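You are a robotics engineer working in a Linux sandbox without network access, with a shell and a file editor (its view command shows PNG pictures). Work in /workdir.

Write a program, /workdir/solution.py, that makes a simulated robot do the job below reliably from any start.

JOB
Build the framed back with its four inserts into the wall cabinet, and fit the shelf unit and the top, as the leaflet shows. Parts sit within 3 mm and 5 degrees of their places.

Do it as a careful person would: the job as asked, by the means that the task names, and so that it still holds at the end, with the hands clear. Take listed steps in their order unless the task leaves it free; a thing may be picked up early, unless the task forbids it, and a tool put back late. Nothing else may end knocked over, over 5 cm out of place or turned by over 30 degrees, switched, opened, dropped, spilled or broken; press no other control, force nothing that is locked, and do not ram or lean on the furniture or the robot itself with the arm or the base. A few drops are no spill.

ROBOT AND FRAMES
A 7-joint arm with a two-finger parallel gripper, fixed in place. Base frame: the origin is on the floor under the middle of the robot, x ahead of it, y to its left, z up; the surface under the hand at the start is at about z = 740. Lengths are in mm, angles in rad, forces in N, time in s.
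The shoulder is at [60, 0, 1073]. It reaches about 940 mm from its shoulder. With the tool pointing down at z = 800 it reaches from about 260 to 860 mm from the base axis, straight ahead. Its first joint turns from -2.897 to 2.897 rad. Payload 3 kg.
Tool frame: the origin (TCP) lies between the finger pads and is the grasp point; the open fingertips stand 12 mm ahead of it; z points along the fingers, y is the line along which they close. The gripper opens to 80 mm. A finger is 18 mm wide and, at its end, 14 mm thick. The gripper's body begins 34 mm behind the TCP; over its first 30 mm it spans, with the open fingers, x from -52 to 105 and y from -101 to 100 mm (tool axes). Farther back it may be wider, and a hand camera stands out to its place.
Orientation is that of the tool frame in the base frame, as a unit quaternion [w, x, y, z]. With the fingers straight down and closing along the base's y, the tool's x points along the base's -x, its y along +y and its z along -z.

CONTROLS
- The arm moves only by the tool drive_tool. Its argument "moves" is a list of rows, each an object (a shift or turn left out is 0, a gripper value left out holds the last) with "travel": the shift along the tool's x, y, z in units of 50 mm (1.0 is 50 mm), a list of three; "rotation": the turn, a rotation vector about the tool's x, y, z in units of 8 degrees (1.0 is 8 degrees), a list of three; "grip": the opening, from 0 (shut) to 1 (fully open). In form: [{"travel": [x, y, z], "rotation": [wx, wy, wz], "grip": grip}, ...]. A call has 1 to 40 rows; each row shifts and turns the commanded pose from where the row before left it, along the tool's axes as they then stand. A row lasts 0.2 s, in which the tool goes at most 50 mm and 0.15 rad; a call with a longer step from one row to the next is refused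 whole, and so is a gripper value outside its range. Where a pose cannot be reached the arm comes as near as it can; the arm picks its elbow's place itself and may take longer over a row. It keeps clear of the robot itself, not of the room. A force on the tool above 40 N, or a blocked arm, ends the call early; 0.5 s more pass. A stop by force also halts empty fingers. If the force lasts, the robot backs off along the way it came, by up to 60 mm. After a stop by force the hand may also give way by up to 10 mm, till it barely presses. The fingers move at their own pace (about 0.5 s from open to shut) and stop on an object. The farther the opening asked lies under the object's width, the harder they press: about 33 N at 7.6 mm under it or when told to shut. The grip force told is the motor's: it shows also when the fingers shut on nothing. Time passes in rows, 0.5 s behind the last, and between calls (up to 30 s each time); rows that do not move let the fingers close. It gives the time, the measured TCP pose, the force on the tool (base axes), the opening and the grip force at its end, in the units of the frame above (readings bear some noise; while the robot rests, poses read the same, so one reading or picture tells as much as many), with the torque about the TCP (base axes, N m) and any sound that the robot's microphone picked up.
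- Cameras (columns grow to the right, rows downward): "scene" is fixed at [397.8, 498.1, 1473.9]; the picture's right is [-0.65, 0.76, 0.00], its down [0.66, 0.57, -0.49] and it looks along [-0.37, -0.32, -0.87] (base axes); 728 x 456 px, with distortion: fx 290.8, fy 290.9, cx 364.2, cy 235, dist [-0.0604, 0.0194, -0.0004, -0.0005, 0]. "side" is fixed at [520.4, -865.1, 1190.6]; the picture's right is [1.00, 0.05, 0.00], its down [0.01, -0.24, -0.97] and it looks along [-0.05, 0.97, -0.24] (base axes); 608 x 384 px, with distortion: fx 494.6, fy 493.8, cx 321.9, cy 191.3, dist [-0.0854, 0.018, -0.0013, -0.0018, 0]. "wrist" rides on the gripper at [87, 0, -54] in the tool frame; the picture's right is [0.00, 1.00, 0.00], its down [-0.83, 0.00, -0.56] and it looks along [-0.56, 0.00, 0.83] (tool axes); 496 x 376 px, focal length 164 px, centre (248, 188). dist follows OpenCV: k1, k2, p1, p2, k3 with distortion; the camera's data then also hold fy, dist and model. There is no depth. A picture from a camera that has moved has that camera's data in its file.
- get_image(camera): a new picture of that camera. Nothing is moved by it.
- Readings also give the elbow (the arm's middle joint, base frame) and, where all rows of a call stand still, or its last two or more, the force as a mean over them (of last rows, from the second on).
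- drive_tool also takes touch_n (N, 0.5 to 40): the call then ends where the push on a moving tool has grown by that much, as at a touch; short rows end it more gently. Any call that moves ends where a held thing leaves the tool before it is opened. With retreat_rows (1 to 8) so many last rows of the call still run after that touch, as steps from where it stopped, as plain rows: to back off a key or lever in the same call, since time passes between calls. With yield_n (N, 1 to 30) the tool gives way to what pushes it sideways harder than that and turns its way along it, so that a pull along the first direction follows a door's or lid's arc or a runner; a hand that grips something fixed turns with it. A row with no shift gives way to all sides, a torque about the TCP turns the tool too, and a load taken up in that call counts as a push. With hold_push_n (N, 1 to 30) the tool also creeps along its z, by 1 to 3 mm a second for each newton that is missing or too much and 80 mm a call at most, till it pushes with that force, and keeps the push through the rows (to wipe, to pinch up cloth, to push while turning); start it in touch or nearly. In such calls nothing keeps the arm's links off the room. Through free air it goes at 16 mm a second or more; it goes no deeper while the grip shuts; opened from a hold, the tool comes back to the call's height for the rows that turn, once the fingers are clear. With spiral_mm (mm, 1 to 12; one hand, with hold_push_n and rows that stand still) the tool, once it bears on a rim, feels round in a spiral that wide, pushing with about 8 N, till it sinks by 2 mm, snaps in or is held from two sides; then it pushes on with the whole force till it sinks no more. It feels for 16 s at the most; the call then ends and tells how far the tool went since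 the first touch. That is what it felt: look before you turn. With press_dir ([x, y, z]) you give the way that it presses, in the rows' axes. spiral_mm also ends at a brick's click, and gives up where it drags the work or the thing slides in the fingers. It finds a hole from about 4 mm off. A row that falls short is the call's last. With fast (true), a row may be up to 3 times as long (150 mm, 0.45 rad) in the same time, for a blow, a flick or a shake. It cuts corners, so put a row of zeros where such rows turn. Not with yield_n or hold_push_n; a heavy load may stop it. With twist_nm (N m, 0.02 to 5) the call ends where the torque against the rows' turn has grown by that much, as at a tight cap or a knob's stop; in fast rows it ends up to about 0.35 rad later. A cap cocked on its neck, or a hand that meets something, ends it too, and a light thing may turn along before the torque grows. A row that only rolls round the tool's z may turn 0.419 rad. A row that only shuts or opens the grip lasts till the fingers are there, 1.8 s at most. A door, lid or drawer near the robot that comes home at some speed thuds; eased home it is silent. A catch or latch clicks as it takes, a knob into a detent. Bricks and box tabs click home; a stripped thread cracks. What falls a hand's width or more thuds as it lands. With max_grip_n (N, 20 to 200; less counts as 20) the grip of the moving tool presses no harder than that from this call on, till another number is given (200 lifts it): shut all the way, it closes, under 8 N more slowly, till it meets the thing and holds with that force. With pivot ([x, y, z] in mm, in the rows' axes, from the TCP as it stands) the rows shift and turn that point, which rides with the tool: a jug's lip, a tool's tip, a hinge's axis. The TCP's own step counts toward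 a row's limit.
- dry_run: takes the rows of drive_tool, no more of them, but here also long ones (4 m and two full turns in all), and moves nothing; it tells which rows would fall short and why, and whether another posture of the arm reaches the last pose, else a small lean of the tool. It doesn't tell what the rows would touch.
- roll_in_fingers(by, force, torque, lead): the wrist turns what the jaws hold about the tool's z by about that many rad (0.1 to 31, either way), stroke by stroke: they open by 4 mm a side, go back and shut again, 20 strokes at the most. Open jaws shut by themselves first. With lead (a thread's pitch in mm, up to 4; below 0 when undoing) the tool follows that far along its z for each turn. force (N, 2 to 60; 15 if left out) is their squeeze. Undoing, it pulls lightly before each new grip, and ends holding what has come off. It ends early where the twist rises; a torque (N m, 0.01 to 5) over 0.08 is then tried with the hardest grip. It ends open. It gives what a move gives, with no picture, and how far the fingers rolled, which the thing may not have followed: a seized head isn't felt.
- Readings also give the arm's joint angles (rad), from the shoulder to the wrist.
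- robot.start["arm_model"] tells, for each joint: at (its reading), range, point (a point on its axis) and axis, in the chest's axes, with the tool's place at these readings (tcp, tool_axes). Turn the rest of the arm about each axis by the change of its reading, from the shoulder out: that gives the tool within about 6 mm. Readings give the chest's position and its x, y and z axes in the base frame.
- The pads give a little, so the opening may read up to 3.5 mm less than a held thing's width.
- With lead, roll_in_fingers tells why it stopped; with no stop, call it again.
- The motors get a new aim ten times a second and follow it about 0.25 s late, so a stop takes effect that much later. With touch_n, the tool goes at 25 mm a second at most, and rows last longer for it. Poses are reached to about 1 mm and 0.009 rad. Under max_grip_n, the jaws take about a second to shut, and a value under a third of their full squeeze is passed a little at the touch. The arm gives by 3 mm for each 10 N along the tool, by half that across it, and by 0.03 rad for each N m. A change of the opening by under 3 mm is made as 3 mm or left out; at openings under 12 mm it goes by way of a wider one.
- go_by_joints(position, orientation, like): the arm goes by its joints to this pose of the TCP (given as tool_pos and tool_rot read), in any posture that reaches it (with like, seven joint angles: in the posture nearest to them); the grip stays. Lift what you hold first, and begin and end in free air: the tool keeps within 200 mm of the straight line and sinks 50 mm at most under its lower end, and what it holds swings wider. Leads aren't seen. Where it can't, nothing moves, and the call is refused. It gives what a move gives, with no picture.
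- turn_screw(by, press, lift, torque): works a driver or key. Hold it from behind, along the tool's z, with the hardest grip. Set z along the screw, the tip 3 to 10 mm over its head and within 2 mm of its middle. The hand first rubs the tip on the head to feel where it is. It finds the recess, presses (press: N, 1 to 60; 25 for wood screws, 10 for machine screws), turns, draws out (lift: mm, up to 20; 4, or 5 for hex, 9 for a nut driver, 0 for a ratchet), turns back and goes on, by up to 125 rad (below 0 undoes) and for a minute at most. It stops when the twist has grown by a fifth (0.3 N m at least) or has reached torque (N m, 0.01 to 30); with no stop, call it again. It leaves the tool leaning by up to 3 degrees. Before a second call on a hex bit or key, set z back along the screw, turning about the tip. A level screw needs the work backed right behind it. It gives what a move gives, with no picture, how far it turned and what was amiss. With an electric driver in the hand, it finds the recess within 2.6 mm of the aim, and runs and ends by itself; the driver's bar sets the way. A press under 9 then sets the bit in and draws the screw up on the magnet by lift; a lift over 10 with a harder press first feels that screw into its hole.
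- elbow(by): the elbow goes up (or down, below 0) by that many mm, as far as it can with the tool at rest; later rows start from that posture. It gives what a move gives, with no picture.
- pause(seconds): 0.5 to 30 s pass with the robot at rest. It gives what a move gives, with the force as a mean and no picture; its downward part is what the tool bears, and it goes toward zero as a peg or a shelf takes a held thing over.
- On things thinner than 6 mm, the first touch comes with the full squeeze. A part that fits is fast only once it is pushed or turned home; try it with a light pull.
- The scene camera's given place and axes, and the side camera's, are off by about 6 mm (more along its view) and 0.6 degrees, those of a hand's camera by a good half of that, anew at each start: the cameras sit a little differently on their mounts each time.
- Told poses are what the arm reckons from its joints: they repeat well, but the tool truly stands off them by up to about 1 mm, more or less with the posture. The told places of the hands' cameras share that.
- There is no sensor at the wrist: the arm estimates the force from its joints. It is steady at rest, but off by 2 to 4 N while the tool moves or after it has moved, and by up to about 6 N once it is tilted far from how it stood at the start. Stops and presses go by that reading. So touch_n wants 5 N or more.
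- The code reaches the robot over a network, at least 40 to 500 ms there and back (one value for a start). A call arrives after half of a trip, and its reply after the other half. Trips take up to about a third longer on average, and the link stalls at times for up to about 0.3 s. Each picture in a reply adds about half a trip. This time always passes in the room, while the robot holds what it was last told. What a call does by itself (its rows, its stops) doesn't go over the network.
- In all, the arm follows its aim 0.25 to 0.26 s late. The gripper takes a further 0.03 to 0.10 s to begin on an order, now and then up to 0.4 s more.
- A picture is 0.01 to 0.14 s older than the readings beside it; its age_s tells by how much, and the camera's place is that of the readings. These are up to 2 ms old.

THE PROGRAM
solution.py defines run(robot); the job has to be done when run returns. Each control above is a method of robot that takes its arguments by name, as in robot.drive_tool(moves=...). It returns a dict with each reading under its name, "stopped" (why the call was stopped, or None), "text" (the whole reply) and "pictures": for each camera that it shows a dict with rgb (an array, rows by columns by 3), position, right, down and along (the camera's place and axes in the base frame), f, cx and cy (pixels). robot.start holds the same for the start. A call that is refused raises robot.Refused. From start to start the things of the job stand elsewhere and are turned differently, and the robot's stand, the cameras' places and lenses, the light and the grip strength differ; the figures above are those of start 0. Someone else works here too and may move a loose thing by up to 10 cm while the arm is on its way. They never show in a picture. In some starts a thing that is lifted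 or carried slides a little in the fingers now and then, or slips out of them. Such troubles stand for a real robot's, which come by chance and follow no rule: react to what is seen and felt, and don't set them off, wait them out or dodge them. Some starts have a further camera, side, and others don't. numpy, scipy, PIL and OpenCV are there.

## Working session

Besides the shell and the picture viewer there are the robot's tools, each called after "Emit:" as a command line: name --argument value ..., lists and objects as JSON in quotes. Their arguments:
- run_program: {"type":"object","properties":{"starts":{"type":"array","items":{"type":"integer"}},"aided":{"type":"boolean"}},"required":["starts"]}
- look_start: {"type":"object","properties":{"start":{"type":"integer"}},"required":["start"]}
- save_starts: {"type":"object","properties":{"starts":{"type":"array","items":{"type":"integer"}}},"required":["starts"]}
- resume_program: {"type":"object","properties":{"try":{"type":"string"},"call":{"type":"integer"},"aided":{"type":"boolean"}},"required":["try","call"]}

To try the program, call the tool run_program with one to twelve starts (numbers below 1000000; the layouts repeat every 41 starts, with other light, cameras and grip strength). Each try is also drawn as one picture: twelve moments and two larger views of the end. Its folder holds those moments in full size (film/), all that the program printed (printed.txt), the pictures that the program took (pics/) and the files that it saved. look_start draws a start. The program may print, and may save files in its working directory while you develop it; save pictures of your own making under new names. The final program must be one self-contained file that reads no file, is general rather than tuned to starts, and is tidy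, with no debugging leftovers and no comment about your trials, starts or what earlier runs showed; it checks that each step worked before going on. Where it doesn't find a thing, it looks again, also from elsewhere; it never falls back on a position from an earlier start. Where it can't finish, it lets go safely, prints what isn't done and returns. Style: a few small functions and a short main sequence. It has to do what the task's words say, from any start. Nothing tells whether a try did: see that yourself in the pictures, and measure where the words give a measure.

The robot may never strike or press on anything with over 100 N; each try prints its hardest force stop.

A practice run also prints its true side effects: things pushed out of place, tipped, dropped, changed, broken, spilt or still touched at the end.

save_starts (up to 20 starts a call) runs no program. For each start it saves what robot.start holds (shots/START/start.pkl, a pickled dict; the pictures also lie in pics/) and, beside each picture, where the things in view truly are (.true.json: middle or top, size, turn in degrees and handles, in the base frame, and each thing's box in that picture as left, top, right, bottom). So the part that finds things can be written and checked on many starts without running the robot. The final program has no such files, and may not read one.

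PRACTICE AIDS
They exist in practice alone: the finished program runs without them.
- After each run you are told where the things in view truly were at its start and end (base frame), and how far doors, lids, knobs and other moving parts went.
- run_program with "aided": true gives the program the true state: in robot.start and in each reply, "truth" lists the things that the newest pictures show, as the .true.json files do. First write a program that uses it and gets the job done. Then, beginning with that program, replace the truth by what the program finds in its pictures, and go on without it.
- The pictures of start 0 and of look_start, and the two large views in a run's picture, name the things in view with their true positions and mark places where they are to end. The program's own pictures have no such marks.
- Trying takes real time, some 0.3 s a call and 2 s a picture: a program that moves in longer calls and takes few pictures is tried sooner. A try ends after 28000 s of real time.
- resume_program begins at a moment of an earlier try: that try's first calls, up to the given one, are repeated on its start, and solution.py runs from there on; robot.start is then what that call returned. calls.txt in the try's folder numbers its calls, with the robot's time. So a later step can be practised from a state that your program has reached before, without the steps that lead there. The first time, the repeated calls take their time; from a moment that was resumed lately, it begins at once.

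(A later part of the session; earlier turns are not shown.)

```bash
cd /workdir && cat src/a_geometry.py src/b_vision.py
```

```text
"""Assemble the wall cabinet: framed back with four inserts, shelf unit and top.

Every part is found and measured in the wrist camera's pictures by fitting the edges of a box model.
Lengths are in mm, angles in degrees (joints in rad).
"""
import collections
import contextlib
import functools
import itertools

import cv2
import numpy as np
from numpy.linalg import inv, norm
from scipy.optimize import least_squares
from scipy.spatial import cKDTree
from scipy.spatial.transform import Rotation

BENCH = 740.0


class Trouble(Exception):
    """A step did not work."""


class Unreachable(Trouble):
    """The robot refuses a posture."""


class Dropped(Trouble):
    """The load has left the fingers."""


# ---------------------------------------------------------------- geometry

def pose(x=0, y=0, z=0, rx=0, ry=0, rz=0):
    """Transform from a shift and a rotation vector."""
    T = np.eye(4)
    T[:3, :3] = cv2.Rodrigues(np.radians([float(rx), ry, rz]))[0]
    T[:3, 3] = x, y, z
    return T


def offset(A, B):
    """Shift and rotation vector that lead from A to B, in A's axes."""
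    T = inv(A) @ B
    return np.r_[T[:3, 3], Rotation.from_matrix(T[:3, :3]).as_rotvec(degrees=True)]


def raised(place, height):
    return pose(z=height) @ place


def apply(T, points):
    return np.asarray(points) @ T[:3, :3].T + T[:3, 3]


LIES = pose(), pose(rx=180), pose(ry=90), pose(ry=-90), pose(rx=90), pose(rx=-90)     # upright, overturned, on end, flat


def lie(place):
    """The number of the way to lie that a pose is nearest to; 0 is upright."""
    return int(np.argmax([turn[2, :3] @ place[2, :3] for turn in LIES]))


def resting(shape, turn):
    """The pose of a shape that is turned so and rests on the level z = 0, with its middle over the origin."""
    return pose(*-apply(turn, shape.middle)[:2], -apply(turn, shape.points)[:, 2].min()) @ turn


def distance(points, boxes):
    """Distance of each point from the nearest box, negative inside."""
    out = np.maximum(boxes[:, :, 0] - points[..., None, :], points[..., None, :] - boxes[:, :, 1])
    return (norm(np.maximum(out, 0), axis=-1) + np.minimum(out.max(-1), 0)).min(-1)


def carve(box, hole):
    """The boxes that remain of a box when a hole is cut out."""
    if (np.minimum(box[:, 1], hole[:, 1]) <= np.maximum(box[:, 0], hole[:, 0])).any():
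        return [box]
    pieces, rest = [], box.copy()
    for axis, end in itertools.product((2, 1, 0), (0, 1)):
        if rest[axis, 0] < hole[axis, end] < rest[axis, 1]:
            pieces.append(rest.copy())
            pieces[-1][axis, 1 - end] = rest[axis, end] = hole[axis, end]
    return pieces


class Shape:
    """Boxes (x0, x1, y0, y1, z0, z1) less holes, with sample points on the outer edges; round pins have none."""

    def __init__(self, add, cut=(), pins=(), step=2.0):
        self.hull = self.boxes = np.sort(np.reshape(add, (-1, 3, 2)).astype(float))
        for hole in np.sort(np.reshape(cut, (-1, 3, 2))):
            self.boxes = np.array([piece for box in self.boxes for piece in carve(box, hole)])
        self.low, self.high = self.hull[:, :, 0].min(0), self.hull[:, :, 1].max(0)
        self.middle, self.radius = (self.low + self.high) / 2, norm(self.high - self.low) / 2
        found = []
        for axis in range(3):
            ticks = [np.unique(self.boxes[:, k]) for k in range(3)]
            ticks[axis] = np.concatenate([np.linspace(a, b, 2 * int(np.ceil((b - a) / step)) + 1)[1::2]
                                          for a, b in zip(ticks[axis], ticks[axis][1:])])
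            order = np.roll(range(3), 2 - axis)
            lines = np.stack(np.meshgrid(*ticks, indexing="ij"), -1).transpose(*order, 3).reshape(-1, len(ticks[axis]), 3)
            quadrants = np.insert([[1, 1], [1, -1], [-1, 1], [-1, -1]], axis, 0, axis=1)
            for line in lines:
                solid = distance(line[:, None] + 0.01 * quadrants, self.boxes) < 0
                on = solid.sum(1) == 1
                found.append(np.c_[line, -(solid @ quadrants), [[axis, len(found)]] * len(line)][on])
        found = np.concatenate(found)
        self.points, self.outward = found[:, :3], found[:, 3:6]
        self.axis, self.edge = found[:, 6:].astype(int).T
        self.boxes = np.r_[self.boxes, np.sort(np.reshape(pins, (-1, 3, 2)))]


def mirrored(*boxes):
    return [b for x0, x1, *rest in boxes for b in ((x0, x1, *rest), (-x1, -x0, *rest))]


CARCASS = Shape([(-160, 160, -60, 60, 0, 14)] + mirrored((140, 154, -52.6, 54, 14, 205)),
                [(-146.6, 146.6, -52.6, -39.4, 7, 205), (-5.8, 5.8, -34.7, 47, 10, 14), (128.2, 140, -34.7, 47, 10, 14)],
                mirrored((144, 150, -21, -15, 205, 213), (144, 150, 29, 35, 205, 213)))
BOTTOM_RAIL = Shape([(-146, 146, -6, 6, 0, 30)], [(-140.6, 140.6, -2.6, 2.6, 24, 30), (-7.5, 7.5, -2.6, 2.6, 19, 24)])
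TOP_RAIL = Shape([(-146, 146, -6, 6, 0, 30)], [(-140.6, 140.6, -2.6, 2.6, 0, 6)])
MID_RAIL = Shape([(-117.5, 117.5, -6, 6, 0, 28), (-123.5, 123.5, -2, 2, 6, 22)],
                 [(-117.5, 117.5, -2.6, 2.6, 0, 6), (-117.5, 117.5, -2.6, 2.6, 22, 28), (-7.5, 7.5, -2.6, 2.6, 17, 22)])
STILE = Shape([(-14, 14, -6, 6, 11, 155), (-6, 8, -2, 2, 0, 166)], [(-14, -7, -2.6, 2.6, 11, 155)])
MUNTIN = Shape([(-13, 13, -6, 6, 11, 69), (-7, 7, -2, 2, 0, 80)], mirrored((7, 13, -2.6, 2.6, 11, 69)))
INSERT = Shape([(-57.5, 57.5, -2, 2, 0, 69)])
SHELF = Shape([(-72, -62, -40, 40, 0, 96), (62, 72, -40, 40, 0, 72), (-62, 62, -40, 40, 66, 72), (-62, 62, -40, 40, 33, 39)])
TOP = Shape([(-160, 160, -60, 60, 0, 12), (-110, 110, -52, -40, 12, 38)])
POST_RACK = Shape([(-22, 22, -97, 97, 0, 16)],
                  [(x - 7.6, x + 7.6, y - 2.6, y + 2.6, 5, 16) for x, y in ((0, -81), (0, -27), (-1, 27), (1, 81))])
INSERT_RACK = Shape([(-66.7, 66.7, -86.2, 86.2, 0, 15)], [(-58.1, 58.1, y - 2.6, y + 2.6, 3, 15) for y in (-75, -25, 25, 75)])
SCRAP = Shape([(-57.5, 57.5, -34.5, 34.5, 0, 4)])
LEAFLET = Shape([(-211, 211, 0, 3, 0, 300)], step=15)
# As seen from the post rack, which is screwed to the bench: the scrap tray, the chest of drawers and the bench's outline.
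FURNITURE = Shape([(720, 826, -88, 70, 0, 24), (-570, -88, -900, -194, 0, 144)], step=15)
BENCH_AREA = (-260, -145), (820, 540)
NAMES = {CARCASS: "carcass", BOTTOM_RAIL: "bottom rail", TOP_RAIL: "top rail", MID_RAIL: "middle rail", STILE: "stile",
         MUNTIN: "muntin", INSERT: "insert", SHELF: "shelf unit", TOP: "top", POST_RACK: "post rack",
         INSERT_RACK: "insert rack", SCRAP: "split insert", LEAFLET: "leaflet", FURNITURE: "furniture"}
RAILS = BOTTOM_RAIL, MID_RAIL, TOP_RAIL
POSTS = STILE, MUNTIN
FLAT = *POSTS, INSERT
CHERRY = INSERT, SCRAP                                      # of red wood
SYMMETRIC = *RAILS, MUNTIN, INSERT, INSERT_RACK, SCRAP      # the same when turned round
REVERSIBLE = *FLAT, MID_RAIL                                # the same when overturned


@functools.cache
def hand(opening):
    """The gripper with its camera, in the tool frame."""
    h = opening / 2
    fingers = [(-w, w, side * h, side * (h + t), z0, z1) for side in (1, -1)
               for w, t, z0, z1 in ((9, 15, -6, 12), (10.5, 21, -20, -6), (10.5, 27, -34, -20))]
    return Shape(fingers + [(-22, 22, -102, 102, -50, -34), (-32, 32, -102, 102, -100, -50), (-53, -25, -25, 25, -98, -45),
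                            (70, 112, -16, 16, -82, -42), (30, 80, -6, 6, -105, -60)], step=6)


class Thing:
    """A shape with a place in the room or, if it has a carrier (a rack, the carcass, the arm), on that."""

    def __init__(self, shape, place=None, carrier=None):
        self.shape, self.place, self.carrier = shape, place, carrier

    @property
    def pose(self):
        return self.carrier.pose @ self.place if self.carrier else self.place

    @pose.setter
    def pose(self, value):
        self.place = inv(self.carrier.pose) @ value if self.carrier else value

    @property
    def middle(self):
        return apply(self.pose, self.shape.middle)

    @property
    def name(self):
        return NAMES.get(self.shape)


def without(part, scene):
    return [thing for thing in scene if thing is not part]


def first(shape, scene):
    return next((thing for thing in scene if thing.shape is shape), None)


def riders(carrier, scene):
    return [thing for thing in scene if thing.carrier is carrier]


# ---------------------------------------------------------------- vision

MOUNT = pose(86.6, 0, -54) @ pose(ry=-34.21) @ pose(rz=90)
FREE_ROWS = 298                     # the gripper's body hides the rows below
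RESTING = (3, 3, 0.7, 0.15, 0.15, 1.5)      # how far off a guess may be, for a thing that stands on the bench
TUMBLED = (4, 4, 4, 6, 6, 3), (2, 2, 2, 3, 3, 1)      # and, in two rounds, for one that lies anyhow


class View:
    """A wrist picture, with the tool's pose and the camera's mount on it."""

    def __init__(self, picture, position, opening, mount):
        self.image = picture["rgb"].astype("f4")
        red, green = np.log(self.image[..., 0] + 25), np.log(self.image[..., 1] + 25)
        self.lightness, self.redness = (red + green) / 2, 2.5 * (red - green)
        self.f, self.centre = picture["f"], np.array([picture["cx"], picture["cy"]]) - 0.5
        axes = Rotation.from_matrix(np.transpose([picture[k] for k in ("right", "down", "along")])).as_matrix()
        self.tool = pose(*position)
        self.tool[:3, :3] = axes @ MOUNT[:3, :3].T
        self.mount = mount
        self.free = np.zeros(self.image.shape[:2], "u1")
        self.free[5:FREE_ROWS, 5:-5] = 1
        for finger in hand(round(opening)).hull[:6] + (-1.5, 1.5):
            self.blank(list(itertools.product(*finger)))

    def blank(self, points):
        """Leave out of the picture what a body with these points, given in the tool's frame, hides."""
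        points = apply(inv(self.mount), points)
        cv2.fillConvexPoly(self.free, cv2.convexHull(self.pixels(points[points[:, 2] > 1]).astype("i4")), 0)

    @property
    def camera(self):
        return self.tool @ self.mount

    def pixels(self, points):
        return (self.centre + self.f * points[..., :2] / np.maximum(points[..., 2:], 1)).astype("f4")

    def frames(self, points):
        """Whether points, given in the camera's frame, fall within the picture and clear of the fingers."""
        u = self.pixels(points).clip(0, np.array(self.free.shape[::-1]) - 1).astype(int)
        return (points[..., 2] > 15) & (self.free[u[..., 1], u[..., 0]] > 0)

    def brightness(self, grid, red=False):
        """Log brightness, or redness, at a grid of points, and a weight that tells how well each is seen."""
        points = apply(inv(self.camera), grid)
        level = cv2.remap(self.redness if red else self.lightness, self.pixels(points), None, cv2.INTER_LINEAR)
        return level, self.frames(points) * 300 / (norm(points, axis=2) + 100)

    def unhidden(self, points, things):
        """Whether no thing stands between the camera and each point."""
        free = np.ones(len(points), bool)
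        for thing in things:
            back = inv(thing.pose)
            eye = apply(back, self.camera[:3, 3])
            times = (thing.shape.boxes - eye[:, None]) / (apply(back, points[free]) - eye + 1e-9)[:, None, :, None]
            enter, leave = times.min(3).max(2), times.max(3).min(2)
            free[free] = ~((enter < leave) & (enter < 1) & (leave > 0)).any(1)
        return free


class Edges:
    """The samples of a thing's edges that a view shows, and how they move in it as the thing moves in a frame."""

    def __init__(self, view, thing, scene, frame):
        shape, to_camera = thing.shape, inv(view.camera) @ thing.pose
        points = apply(to_camera, shape.points)
        stride = 1 + int(np.median(norm(points, axis=1)) / 170)
        i = np.flatnonzero(view.frames(points))[::stride]
        screens = [thing] + without(thing, scene)
        i = i[view.unhidden(apply(thing.pose, shape.points[i] + 0.03 * shape.outward[i]), screens)]
        self.view, self.edge, self.pixels, points = view, shape.edge[i], view.pixels(points[i]), points[i]
        along = view.pixels(points + to_camera[:3, :3].T[shape.axis[i]]) - self.pixels
        length = norm(along, axis=1) + 1e-9
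        self.normal = along[:, ::-1] * (1, -1) / length[:, None]
        self.worth = np.minimum(length * stride / 1.5, 1)
        a, b = cKDTree(self.pixels).query_pairs(3, output_type="ndarray").T
        crowded = abs(((self.pixels[a] - self.pixels[b]) * self.normal[a]).sum(1)) > 0.25
        self.worth[np.r_[a[crowded], b[crowded]]] *= 0.15
        depth, to_frame = points[:, 2:], inv(frame) @ view.camera
        slope = view.f / depth * np.c_[self.normal, -(self.normal * points[:, :2] / depth).sum(1)]
        outward = shape.outward[i] @ thing.pose[:3, :3].T
        self.darker = np.sign((slope @ view.camera[:2, :3].T * outward[:, :2]).sum(1)) * (abs(outward[:, 2]) > 0.5)
        slope = slope @ to_frame[:3, :3].T
        self.jacobian = np.c_[slope, np.radians(np.cross(apply(to_frame, points), slope))]

    def steps(self, reach):
        """Size and contrast of the picture's steps along each normal, every half pixel up to reach + 0.5.

        A level face is brighter than what lies beside it, so a step the other way counts for less.
        """
        across, profile = np.arange(-reach - 1, reach + 1.1, 0.5)[:, None] * self.normal[:, None], 0
        for side in (-1.2, 0, 1.2):
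            at = ((self.pixels + side * self.normal[:, ::-1] * (1, -1))[:, None] + across).astype("f4")
            profile = profile + cv2.remap(self.view.image, at[..., 0], at[..., 1], cv2.INTER_CUBIC) / 3
        change = profile[:, 2:] - profile[:, :-2]
        size = norm(change, axis=2)
        wrong_way = change.sum(2) * self.darker[:, None] > 0
        return size, size / (norm(profile[:, 1:-1], axis=2) + 50) * np.where(wrong_way, 0.35, 1)

    def errors(self, tolerance=0.4, reach=2):
        """How far along each normal the nearest clear step lies, its weight, and how far it confirms the sample."""
        size, contrast = self.steps(reach)
        at = np.arange(-reach, reach + 0.1, 0.5)
        contrast = contrast[:, 1:-1] * (size[:, 1:-1] >= size[:, :-2]) * (size[:, 1:-1] > size[:, 2:])
        row, k = np.arange(len(size)), (contrast * np.exp(-2 * (at / reach) ** 2)).argmax(1)
        before, peak, after = size[row, k], size[row, k + 1], size[row, k + 2]
        error = at[k] + (0.25 * (before - after) / np.minimum(before - 2 * peak + after, -1e-6)).clip(-0.5, 0.5)
        distinct = (contrast[row, k] / 0.08 - 0.25).clip(0, 1)
        variance = 0.25 ** 2 + 0.1 ** 2 * np.bincount(self.edge, self.worth * distinct)[self.edge]
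        weight = self.worth * distinct ** 2 / variance / (1 + (error / tolerance) ** 2) ** 2
        return error, weight, self.worth * distinct / (1 + (error / 0.7) ** 4)


def in_sight(thing, view, scene):
    """Whether a view should show a good part of a thing's edges."""
    return Edges(view, thing, scene, np.eye(4)).worth.sum() > 60


def vote(sets, sigma):
    """The shift, of about sigma at most, that lays the most edge samples on steps in the pictures."""
    jacobian, worth = np.concatenate([e.jacobian for e in sets]), np.concatenate([e.worth for e in sets])
    reach = int(min(24, 2.5 * norm(jacobian * sigma, axis=1).max())) + 1
    table = np.concatenate([e.steps(reach)[1] for e in sets])
    table = worth[:, None] * table / (table + 0.15)
    table[:, (0, -1)] = 0
    rows, dice = np.arange(len(table))[::1 + len(table) // 500], np.random.default_rng(0)
    best = np.zeros((1, 6))
    for spread, count in ((1, 3000), (0.3, 30), (0.1, 30), (0.04, 20)):
        tries = np.r_[best, np.repeat(best, count, 0) + spread * dice.normal(size=(len(best) * count, 6))]
        cells = (2 * (tries * sigma) @ jacobian[rows].T + 2 * reach + 1.5).astype(int).clip(0, table.shape[1] - 1)
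        merit = table[rows, cells].sum(1) * (1 - 0.004 * np.square(tries).sum(1))
        best = tries[np.argsort(-merit)[:30]]
    return best[0] * sigma


def fit(thing, views, scene, sigma=RESTING, frame=None, carried=()):
    """Move a thing's model onto its edges in the views; sigma tells how far off it may be along the frame's axes.

    The edges of things that it carries may help. Returns the share of the visible edges that the pictures confirm.
    """
    start, shift, score, prior = thing.pose, np.zeros(6), 0, np.diag(1 / np.square(sigma))
    frame = pose(*thing.middle) if frame is None else frame
    for turn in range(5):
        sets = [e for view in views for t in (thing, *carried) if len((e := Edges(view, t, scene, frame)).edge)]
        if not sets:
            return 0
        if turn == 0:
            shift = vote(sets, np.array(sigma))
        else:
            jacobian = np.concatenate([e.jacobian for e in sets])
            error, weight, confirmed = np.hstack([e.errors(1.6 / turn) for e in sets])
            shift += np.linalg.solve(prior + jacobian.T * weight @ jacobian, jacobian.T @ (weight * error) - prior @ shift)
            score = confirmed.sum() / (3 + sum(e.worth.sum() for e in sets))
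        thing.pose = frame @ pose(*shift) @ inv(frame) @ start
    return score


def slipped(load, views, scene, slide, pivot):
    """Place in the hand of a flat part that may have slid down or pivoted, by at most so much.

    It is seen edge-on, so only its cross edges tell; the upper ones decide, as no background can mimic them.
    """
    shape, view, pads = load.shape, views[-1], pose(*inv(load.place)[:3, 3])
    i = (shape.axis == 1) & (abs(shape.points[:, 1]) < 5.2) & (shape.points[:, 0] * load.place[0, 0] > -20)
    i[i] = view.unhidden(apply(load.pose, shape.points[i] + 0.03 * shape.outward[i]), [load])
    slips = np.array(list(itertools.product(np.arange(-slide, 0.8, 0.25), np.arange(-pivot, pivot + 0.1, 0.2))))
    places = load.place @ pads @ np.array([pose(z=z, ry=turn) for z, turn in slips]) @ inv(pads)
    points = shape.points[i] @ places[:, :3, :3].transpose(0, 2, 1) + places[:, None, :3, 3]
    u, evidence = view.pixels(apply(inv(view.mount), points)), 1
    for image in (cv2.blur(np.log(v.image + 20), (3, 1)) for v in views):
        fine = cv2.filter2D(image, -1, np.array([-1, -1, -1, 5, 6, 0, -6, -5, 1, 1, 1])[:, None] / 12)
        step = norm(cv2.remap(fine, u, None, cv2.INTER_CUBIC), axis=2)
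        evidence = np.minimum(evidence, step / (step + 0.15))
    clear = view.unhidden(apply(view.tool, points).reshape(-1, 3) - (0, 0, 4), scene).reshape(points.shape[:2])
    evidence = np.where(clear & (u[..., 1] < FREE_ROWS + 8), evidence, 0.25)
    upper = shape.points[i, 2] > shape.middle[2]
    top, bottom = evidence[:, upper].mean(1), evidence[:, ~upper].mean(1)
    merit = top + bottom / 2 - abs(slips) @ (0.003, 0.008)
    best, still = merit.argmax(), (abs(slips) <= (0.5, 0.3)).all(1)
    gain = top[best] - top[still].max()
    print("   slip", slips[best], "%.2f %.2f %+.2f" % (top[best], bottom[best], gain))
    return places[best] if gain > 0.12 else load.place


def brightness_slopes(views, corner, size, cell, height, red):
    """Which way it grows brighter on a level plane: as the views agree, and by the darkest that any of them shows."""
    def slope(level, scale):
        level = cv2.GaussianBlur(level, (0, 0), 0.7)
        both = np.array([cv2.Sobel(level, -1, 1, 0), cv2.Sobel(level, -1, 0, 1)])
        return both / (norm(both, axis=0) + scale)

    x, y = np.meshgrid(np.arange(size) * cell, np.arange(size) * cell)
    grid = np.dstack([x + corner[0], y + corner[1], np.full(x.shape, height)])
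    total, count, darkest = 0, 0.3, np.float32(6)
    for view in views:
        level, weight = view.brightness(grid, red)
        total, count = total + weight * slope(level, 0.3), count + weight
        darkest = np.where(weight > 0, np.minimum(darkest, level), darkest)
    return (total / count + slope(darkest, 1) * (count > 0.9)) / 2


def outline(shape, rest):
    """Points on the rims of the faces that look up as the shape lies, and their directions into these faces."""
    faces = shape.outward[:, :, None] * rest[:3, :3].T
    upper = faces[np.arange(len(faces)), faces[:, :, 2].argmax(1)]
    sideways = faces.sum(1) - upper
    beside = shape.points + 0.1 * sideways @ rest[:3, :3]
    above = shape.points[:, None] + np.outer(np.arange(2, 80, 4), rest[2, :3])
    keep = np.flatnonzero((upper[:, 2] > 0.4) & (distance(beside, shape.hull) > 0.05)
                          & (distance(above, shape.hull).min(1) > 0))
    edges = [keep[shape.edge[keep] == edge] for edge in np.unique(shape.edge[keep])]
    keep = np.concatenate([e[np.linspace(0, len(e) - 1, int(1.5 * len(e) ** 0.5) + 1).astype(int)] for e in edges])
    return apply(rest, shape.points[keep]), -sideways[keep, :2] / norm(sideways[keep, :2], axis=1, keepdims=True)


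def candidates(shape, rest, views, centre, radius):
    """Likely poses of a shape that lies as in rest, but shifted and turned: where its outline fits the views."""
    rest = pose(*-apply(rest, shape.middle)[:2]) @ rest
    points, inward = outline(shape, rest)
    cell = 5.0 if shape.radius > 220 else 3.0
    margin, size = int(shape.radius / cell) + 2, int(2 * radius / cell) + 1
    corner = np.asarray(centre[:2]) - radius
    heights, level = np.unique(2 * (points[:, 2] / 2).round(), return_inverse=True)
    slopes = [brightness_slopes(views, corner - margin * cell, size + 2 * margin, cell, h, shape in CHERRY) for h in heights]
    best, best_yaw = np.zeros((2, size, size), "i2")
    for yaw in range(0, 360, 2):
        turn = pose(rz=yaw)[:2, :2].T
        spots = (points[:, :2] @ turn / cell).round().astype(int) + margin
        maps, total = {}, np.zeros_like(best)
        for (x, y), k, way in zip(spots, level, inward @ turn):
            key = (k, *way.round(2))
            if key not in maps:
                maps[key] = (100 * np.tensordot(way, slopes[k], 1)).astype("i2")
            total += maps[key][y:y + size, x:x + size]
        best_yaw[total > best] = yaw
        best = np.maximum(best, total)
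    for _ in range(7):
        _, peak, _, (x, y) = cv2.minMaxLoc(best)
        place = pose(*corner + cell * np.array([x, y]), rz=best_yaw[y, x])
        footprint = cv2.convexHull(((apply(place, points)[:, :2] - corner) / cell).round().astype("i4"))
        cv2.polylines(cv2.fillConvexPoly(best, footprint, 0), [footprint], True, 0, 3)
        yield peak / 100 / len(points), place @ rest
```

```bash
cd /workdir && cat src/c_arm.py src/d_survey.py
```

```text
# ---------------------------------------------------------------- arm

DOWN = pose(ry=180)                 # fingers down, camera looking along +x
SHOULDER = np.array([60.0, 0.0, 1073.0])
LINKS = [pose(rx=twist) @ pose(x=a, z=d) for a, d, twist in
         ((0, 0, 0), (0, 0, -90), (0, 316, 90), (82.5, 0, 90), (-82.5, 384, -90), (0, 0, 90), (88, 0, 90))]
FLANGE = pose(z=207, rz=135)
JOINT_SIGN = np.array([1, 1, 1, -1, 1, -1, 1])
JOINT_ZERO = np.array([0, 0, 0, 0, 0, np.pi, np.pi / 4])
JOINT_LOW = np.array([-2.85, -1.71, -2.85, 0.6, -2.85, -0.56, -3.63])
JOINT_HIGH = np.array([2.85, 1.71, 2.85, 3.02, 2.85, 3.11, 2.06])
ARM_BALLS = {3: [(0, 0, 0, 75), (-82, 95, 0, 62)],
             4: [(0, 0, -260, 62), (0, 0, -220, 62), (0, 50, -180, 52), (0, 75, -140, 42), (0, 85, -100, 42),
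                 (0, 85, -55, 45), (0, 70, 0, 62), (0, 0, 0, 55)],
             5: [(45, 0, 0, 55), (88, 35, 0, 48), (88, -15, 0, 48)],
             6: [(0, 0, 70, 46), (0, 0, 95, 46), (35, 35, 82, 35), (52, 52, 85, 28)]}


def link_poses(joints):
    """The frames of the seven links and, last, of the tool."""
    frames, T = [], pose(*SHOULDER)
    for link, angle in zip(LINKS, joints * JOINT_SIGN + JOINT_ZERO):
        c, s = np.cos(angle), np.sin(angle)
        T = T @ link @ np.array([[c, -s, 0, 0], [s, c, 0, 0], [0, 0, 1, 0], [0, 0, 0, 1]])
        frames.append(T)
    return np.array(frames + [T @ FLANGE])


def solve(tool, joints):
    """The joint angles nearest to the given ones that put the tool there, or None."""
    for _ in range(25):
        frames = link_poses(joints)
        at = frames[-1]
        error = np.r_[(tool - at)[:3, 3] / 300, cv2.Rodrigues(tool[:3, :3] @ at[:3, :3].T)[0].ravel()]
        if abs(error).max() < 2e-4:
            return joints
        axes = frames[:7, :3, 2] * JOINT_SIGN[:, None]
        J = np.c_[np.cross(axes, at[:3, 3] - frames[:7, :3, 3]) / 300, axes].T
        step = J.T @ np.linalg.solve(J @ J.T + 1e-4 * np.eye(6), error)
        joints = np.clip(joints + step * min(1, 0.5 / abs(step).max()), JOINT_LOW, JOINT_HIGH)
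    return None


def bearing(point):
    return np.degrees(np.arctan2(point[1] - SHOULDER[1], point[0] - SHOULDER[0]))


def postures(tool, swivels=(0, 0.6, -0.6, 1.2, -1.2)):
    """Joint angles for a tool pose: with the elbow up, then with it more and more to the side."""
    wrist = apply(tool, (0, 0, -207))
    span, shoulder = norm(wrist - SHOULDER), apply(inv(tool), SHOULDER)
    for swivel in swivels if np.hypot(shoulder[2] + 207, norm(shoulder[:2]) - 88) < 717 else ():
        lean = (span - 480) / 350
        seed = np.array([np.radians(bearing(wrist)) - swivel * (0.8 - 0.4 * lean), lean + 0.2 * abs(swivel), swivel,
                         2.4 - 1.4 * lean, 0, 1, 0])
        seed[6] = (np.radians(offset(link_poses(seed)[-1], tool)[5]) + 3.93) % (2 * np.pi) - 3.93
        joints = solve(tool, np.clip(seed, JOINT_LOW, JOINT_HIGH))
        if joints is not None:
            yield joints


def between(start, end, step, turn):
    """Poses along the straight way from start to end, at most step and turn apart."""
    way = offset(start, end)
    count = int(max(norm(way[:3]) / step, norm(way[3:]) / turn)) + 1
    return [start @ pose(*way * k / count) for k in range(1, count + 1)]


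def gap(a, b, limit=40):
    """Distance between two things, as far as it is under the limit."""
    least = limit
    for one, other in ((a, b), (b, a)):
        points = apply(inv(other.pose) @ one.pose, one.shape.points)
        near = ((points > other.shape.low - least) & (points < other.shape.high + least)).all(1)
        least = distance(points[near], other.shape.boxes).min(initial=least)
    return least


def hand_room(tool, opening, scene, load=None):
    """How near the hand and its load come to the bench or a thing."""
    moving = [Thing(hand(round(opening)), tool)] + ([Thing(load.shape, tool @ load.place)] if load else [])
    least = min(40, *(apply(m.pose, m.shape.points)[:, 2].min() - BENCH for m in moving))
    for mover, thing in itertools.product(moving, scene):
        if least > -5 and norm(mover.middle - thing.middle) < mover.shape.radius + thing.shape.radius + least:
            least = gap(mover, thing, least)
    return least


def arm_room(joints, scene):
    """How near the arm's links come to the bench or a thing."""
    frames = link_poses(joints)
    centres = np.concatenate([apply(frames[k], np.array(balls)[:, :3]) for k, balls in ARM_BALLS.items()])
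    radii = np.concatenate(list(ARM_BALLS.values()))[:, 3]
    distances = [centres[:, 2] - BENCH] + [distance(apply(inv(t.pose), centres), t.shape.hull) for t in scene]
    return (distances - radii).min()


class Arm:
    """The robot's controls in terms of poses: pose is where the tool is, aim where it was told to be."""

    def __init__(self, robot):
        self.robot, self.mount, self.lag = robot, MOUNT.copy(), np.zeros(3)
        self.load = self.home = None
        self.read(robot.start)
        self.aim = self.pose

    def read(self, reply):
        self.joints, self.opening = np.array(reply["joint angles"]), reply["gripper_width"]
        self.pose = pose(*reply["tool_pos"])
        self.pose[:3, :3] = Rotation.from_quat(reply["tool_rot"], scalar_first=True).as_matrix()
        if self.load and self.opening < 1.5:
            self.aim = self.pose
            raise Dropped(f"the {self.load.name} slipped out of the fingers")
        return reply["stopped"]

    def look(self):
        self.read(self.robot.pause(seconds=0.5))
        picture = self.robot.get_image(camera="wrist")["pictures"]["wrist"]
        view = View(picture, self.pose[:3, 3], self.opening, self.mount)
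        self.pose = view.tool
        return view

    def grip(self, opening):
        self.read(self.robot.drive_tool(moves=[{"grip": opening / 80}]))

    def slide(self, *targets, step=40, **options):
        """Go straight from target to target; returns why the arm stopped early, if it did."""
        way = [self.aim]
        for target in targets:
            way += between(way[-1], target, step, min(6, 2 * step))
        rows = [{"travel": list(d[:3] / 50), "rotation": list(d[3:] / 8)} for d in map(offset, way, way[1:])]
        for k in range(0, len(rows), 40):
            if stopped := self.read(self.robot.drive_tool(moves=rows[k:k + 40], **options)):
                self.aim, self.lag = self.pose, np.zeros(3)
                return stopped
        self.aim = way[-1]
        return None

    def swing(self, joints):
        """Go to a posture by the joints, in shorter swings if the robot refuses a long one."""
        tool = link_poses(joints)[-1]
        turn = Rotation.from_matrix(tool[:3, :3]).as_quat(scalar_first=True)
        try:
            stopped = self.read(self.robot.go_by_joints(position=list(tool[:3, 3]), orientation=list(turn), like=list(joints)))
        except self.robot.Refused as refusal:
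            if abs(joints - self.joints).max() < 0.8:
                raise Unreachable(f"the arm cannot go there: {refusal}") from None
            self.swing((self.joints + joints) / 2)
            return self.swing(joints)
        self.aim = self.pose if stopped else tool
        if stopped:
            raise Trouble(f"the arm was stopped: {stopped}")


# ---------------------------------------------------------------- survey

def viewpoint(azimuth, radius, height, heading=0, pitch=0, roll=0):
    """Tool pose in polar coordinates about the shoulder; with heading 0 the camera looks outward."""
    return (pose(*SHOULDER[:2], BENCH + height, rz=np.clip(azimuth, -95, 95)) @ pose(x=radius, rz=heading)
            @ pose(ry=pitch) @ pose(rx=roll) @ DOWN)


def look_from(arm, tools):
    views = []
    for tool in tools:
        for joints in itertools.islice(postures(tool), 1):
            with contextlib.suppress(Unreachable):
                arm.swing(joints)
                views.append(arm.look())
    return views


def calibrate(arm, carcass, views):
    """Find how the camera sits on the hand, such that all views agree on where the carcass stands."""
    for sigma in ((5, 5, 4, 0.4, 0.4, 0.6), (1.5, 1.5, 1.5, 0.2, 0.2, 0.2), (0.5, 0.5, 0.5, 0.1, 0.1, 0.1)):
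        seen = []
        for view in views:
            twin = Thing(CARCASS, carcass.pose)
            if fit(twin, [view], [], sigma) > 0.45:
                edges = Edges(view, twin, [], twin.pose)
                seen.append((view.tool, inv(view.camera) @ twin.pose, edges.jacobian, *edges.errors()[:2]))
        if len(seen) < 4:
            raise Trouble("the carcass is not seen well enough")

        def disagreement(x):
            mount, place = MOUNT @ pose(*x[:6]), carcass.pose @ pose(*x[6:])
            misses = [np.sqrt(weight) * (jacobian @ offset(tool @ mount @ relative, place) - error)
                      for tool, relative, jacobian, error, weight in seen]
            return np.r_[*misses, x[:6] / (4, 4, 4, 0.4, 0.4, 0.4), (place[2, 3] - BENCH) / 2]

        x = least_squares(disagreement, np.zeros(12), loss="soft_l1", f_scale=0.4).x
        arm.mount[:], carcass.pose = MOUNT @ pose(*x[:6]), carcass.pose @ pose(*x[6:])


def grooves_agree(thing, views, scene):
    """Whether the narrow faces of a rail or stile are darker along their middles just where its model has grooves."""
    shape, total = thing.shape, 0
    length, across = (2, 0) if shape is STILE else (0, 2)
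    for rim, inward in ((shape.low, 1), (shape.high, -1)):
        grid = np.zeros((3, 41, 3)) + shape.middle
        grid[..., length] += np.linspace(-0.7, 0.7, 41) * (shape.high - shape.middle)[length]
        grid[..., 1], grid[..., across] = [[-4.3], [0], [4.3]], rim[across] - 0.05 * inward
        sign = 1 if distance(grid[1, 20], shape.boxes) > 1 else -1
        grid = apply(thing.pose, grid)
        for view in views:
            level, weight = view.brightness(grid)
            weight = weight.min(0) * view.unhidden(grid[0], [thing] + scene) * view.unhidden(grid[2], [thing] + scene)
            total += sign * weight ** 4 @ (level[0] / 2 + level[2] / 2 - level[1] - 0.045)
    return total > 0


def cracked(thing, views, scene):
    """Whether a dark line runs along the middle of an insert's face."""
    x, z = np.meshgrid(np.linspace(-25, 25, 11), np.linspace(19, 50, 32))
    grid, depths = apply(thing.pose, np.dstack([x, 0 * x, z])), [(0, 0)]
    for view in views:
        level, weight = view.brightness(grid)
        if view.unhidden(grid.reshape(-1, 3) + (0, 0, 5), scene).all():
            depths.append((weight.min(), np.median(np.median(level, 0) - level.min(0))))
    print("    crack", np.round(max(depths), 2))
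    return max(depths)[1] > 0.15


def apart(thing, scene, slack):
    """Whether a thing keeps out of the bench and all other things, but for some slack."""
    return apply(thing.pose, thing.shape.points)[:, 2].min() > BENCH - 2 * slack and all(
        gap(thing, other, 0) > -slack and distance(apply(inv(other.pose), thing.middle), other.shape.hull) > -2.5
        and norm(thing.middle - other.middle) > 15 for other in scene)


def twins(shape, place):
    """The poses in which a shape has nearly the same outline as in this one."""
    middle = pose(*shape.middle)
    if shape in (BOTTOM_RAIL, TOP_RAIL) and lie(place):
        return place, place @ middle @ pose(rx=180) @ inv(middle)
    return (place, place @ middle @ pose(rz=180) @ inv(middle))[:1 if shape in (*SYMMETRIC, LEAFLET) else 2]


def locate(thing, guesses, views, scene, least=0.8):
    """Add a thing to the scene at the best of some guesses, each a likeness and a pose; returns whether any is good."""
    others, best = without(thing, scene), (least, None)
    for likeness, guess in sorted(guesses, key=lambda guess: -guess[0]):
        for twin in (Thing(thing.shape, place) for place in twins(thing.shape, guess)):
            if likeness + 0.9 > best[0] and apart(twin, others, 8):
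                score = [fit(twin, views, others, sigma) for sigma in ((RESTING,) if guess[2, 2] > 0.9999 else TUMBLED)][-1]
                merit = likeness + score * apart(twin, others, 3.5)
                if (thing.shape in (*RAILS, STILE) and not grooves_agree(twin, views, others)
                        or thing.shape is INSERT and lie(guess) and cracked(twin, views, others)):
                    merit -= 0.5
                print("   ", thing.name, lie(guess), round(likeness, 2), round(merit, 2), twin.middle.round(), twin.pose[2, :3])
                best = max(best, (merit, twin.pose), key=lambda b: b[0])
    if best[1] is not None:
        thing.place, thing.carrier = best[1], None
        scene[:] = scene if thing in scene else scene + [thing]
    return best[1] is not None


def filled(rack, contents):
    """A rack with its contents, as one shape."""
    return Shape([*rack.hull, *(apply(place, box.T).T.round(2) for shape, place in contents for box in shape.hull)])


CONTENTS = {POST_RACK: [(MUNTIN, pose(0, -81, 5)), (MUNTIN, pose(0, -27, 5)),
                        (STILE, pose(0, 27, 5, rz=180)), (STILE, pose(0, 81, 5))],
            INSERT_RACK: [(INSERT, pose(0, y, 3)) for y in (-75, -25, 25, 75)]}


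def find_things(views, scene):
    """Add the things that the views show and the scene lacks; returns the names of needed ones that are still missing."""
    centre = apply(pose(*scene[0].middle, rz=bearing(scene[0].middle)), (150, 0, 0))
    missing = []
    for shape in (LEAFLET, TOP, SHELF, INSERT_RACK, POST_RACK, *RAILS, SCRAP):
        if first(shape, scene):
            continue
        contents = CONTENTS.get(shape, ())
        thing = Thing(filled(shape, contents) if contents else shape)
        rest = pose(z=BENCH + 3, rx=-30) if shape is LEAFLET else pose(z=BENCH)
        if locate(thing, candidates(thing.shape, rest, views, centre, 560), views, scene, 1.1 if shape is SCRAP else 0.8):
            thing.shape = shape
            scene += [Thing(part, place, thing) for part, place in contents]
        elif shape is not SCRAP:
            missing.append(NAMES[shape])
    return missing


def find_carcass(arm, scene):
    """Find the carcass and calibrate the camera on it; returns the views taken."""
    azimuth, carcass, views = bearing(arm.pose[:3, 3]), Thing(CARCASS), []
    arm.slide(raised(arm.aim, max(0, BENCH + 390 - arm.pose[2, 3])))
    for turns in ((-36, 0, 36), (-70, -18, 18, 70)):
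        views += look_from(arm, [viewpoint(azimuth + a, 420, 390, -a / 2) for a in turns])
        if locate(carcass, candidates(CARCASS, pose(z=BENCH), views, viewpoint(azimuth, 480, 0)[:2, 3], 550), views, scene):
            break
    else:
        raise Trouble("the carcass is not found")
    azimuth, radius = bearing(carcass.middle), norm((carcass.middle - SHOULDER)[:2])
    views += look_from(arm, [viewpoint(azimuth, radius, 320, heading) for heading in (-90, 0, 90, 180)])
    views += look_from(arm, [viewpoint(azimuth + a, min(radius + 200, 640), 400, 180, 20, 0.7 * a) for a in (22, -22)])
    calibrate(arm, carcass, views)
    return views


def survey(arm, scene):
    """Fill the scene with all things on the bench; the carcass leads the list."""
    views = find_carcass(arm, scene)
    for turns in ((), (-30, 30), (15, -15)):
        azimuths = bearing(scene[0].middle) + np.array(turns)
        views += look_from(arm, [viewpoint(a, 600, 390, heading) for a in azimuths for heading in (-80, 0, 80)])
        missing = find_things(views, scene)
        if not missing:
            scene.append(Thing(FURNITURE, first(POST_RACK, scene).pose))
            return
    raise Trouble("not found: " + ", ".join(missing))
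```

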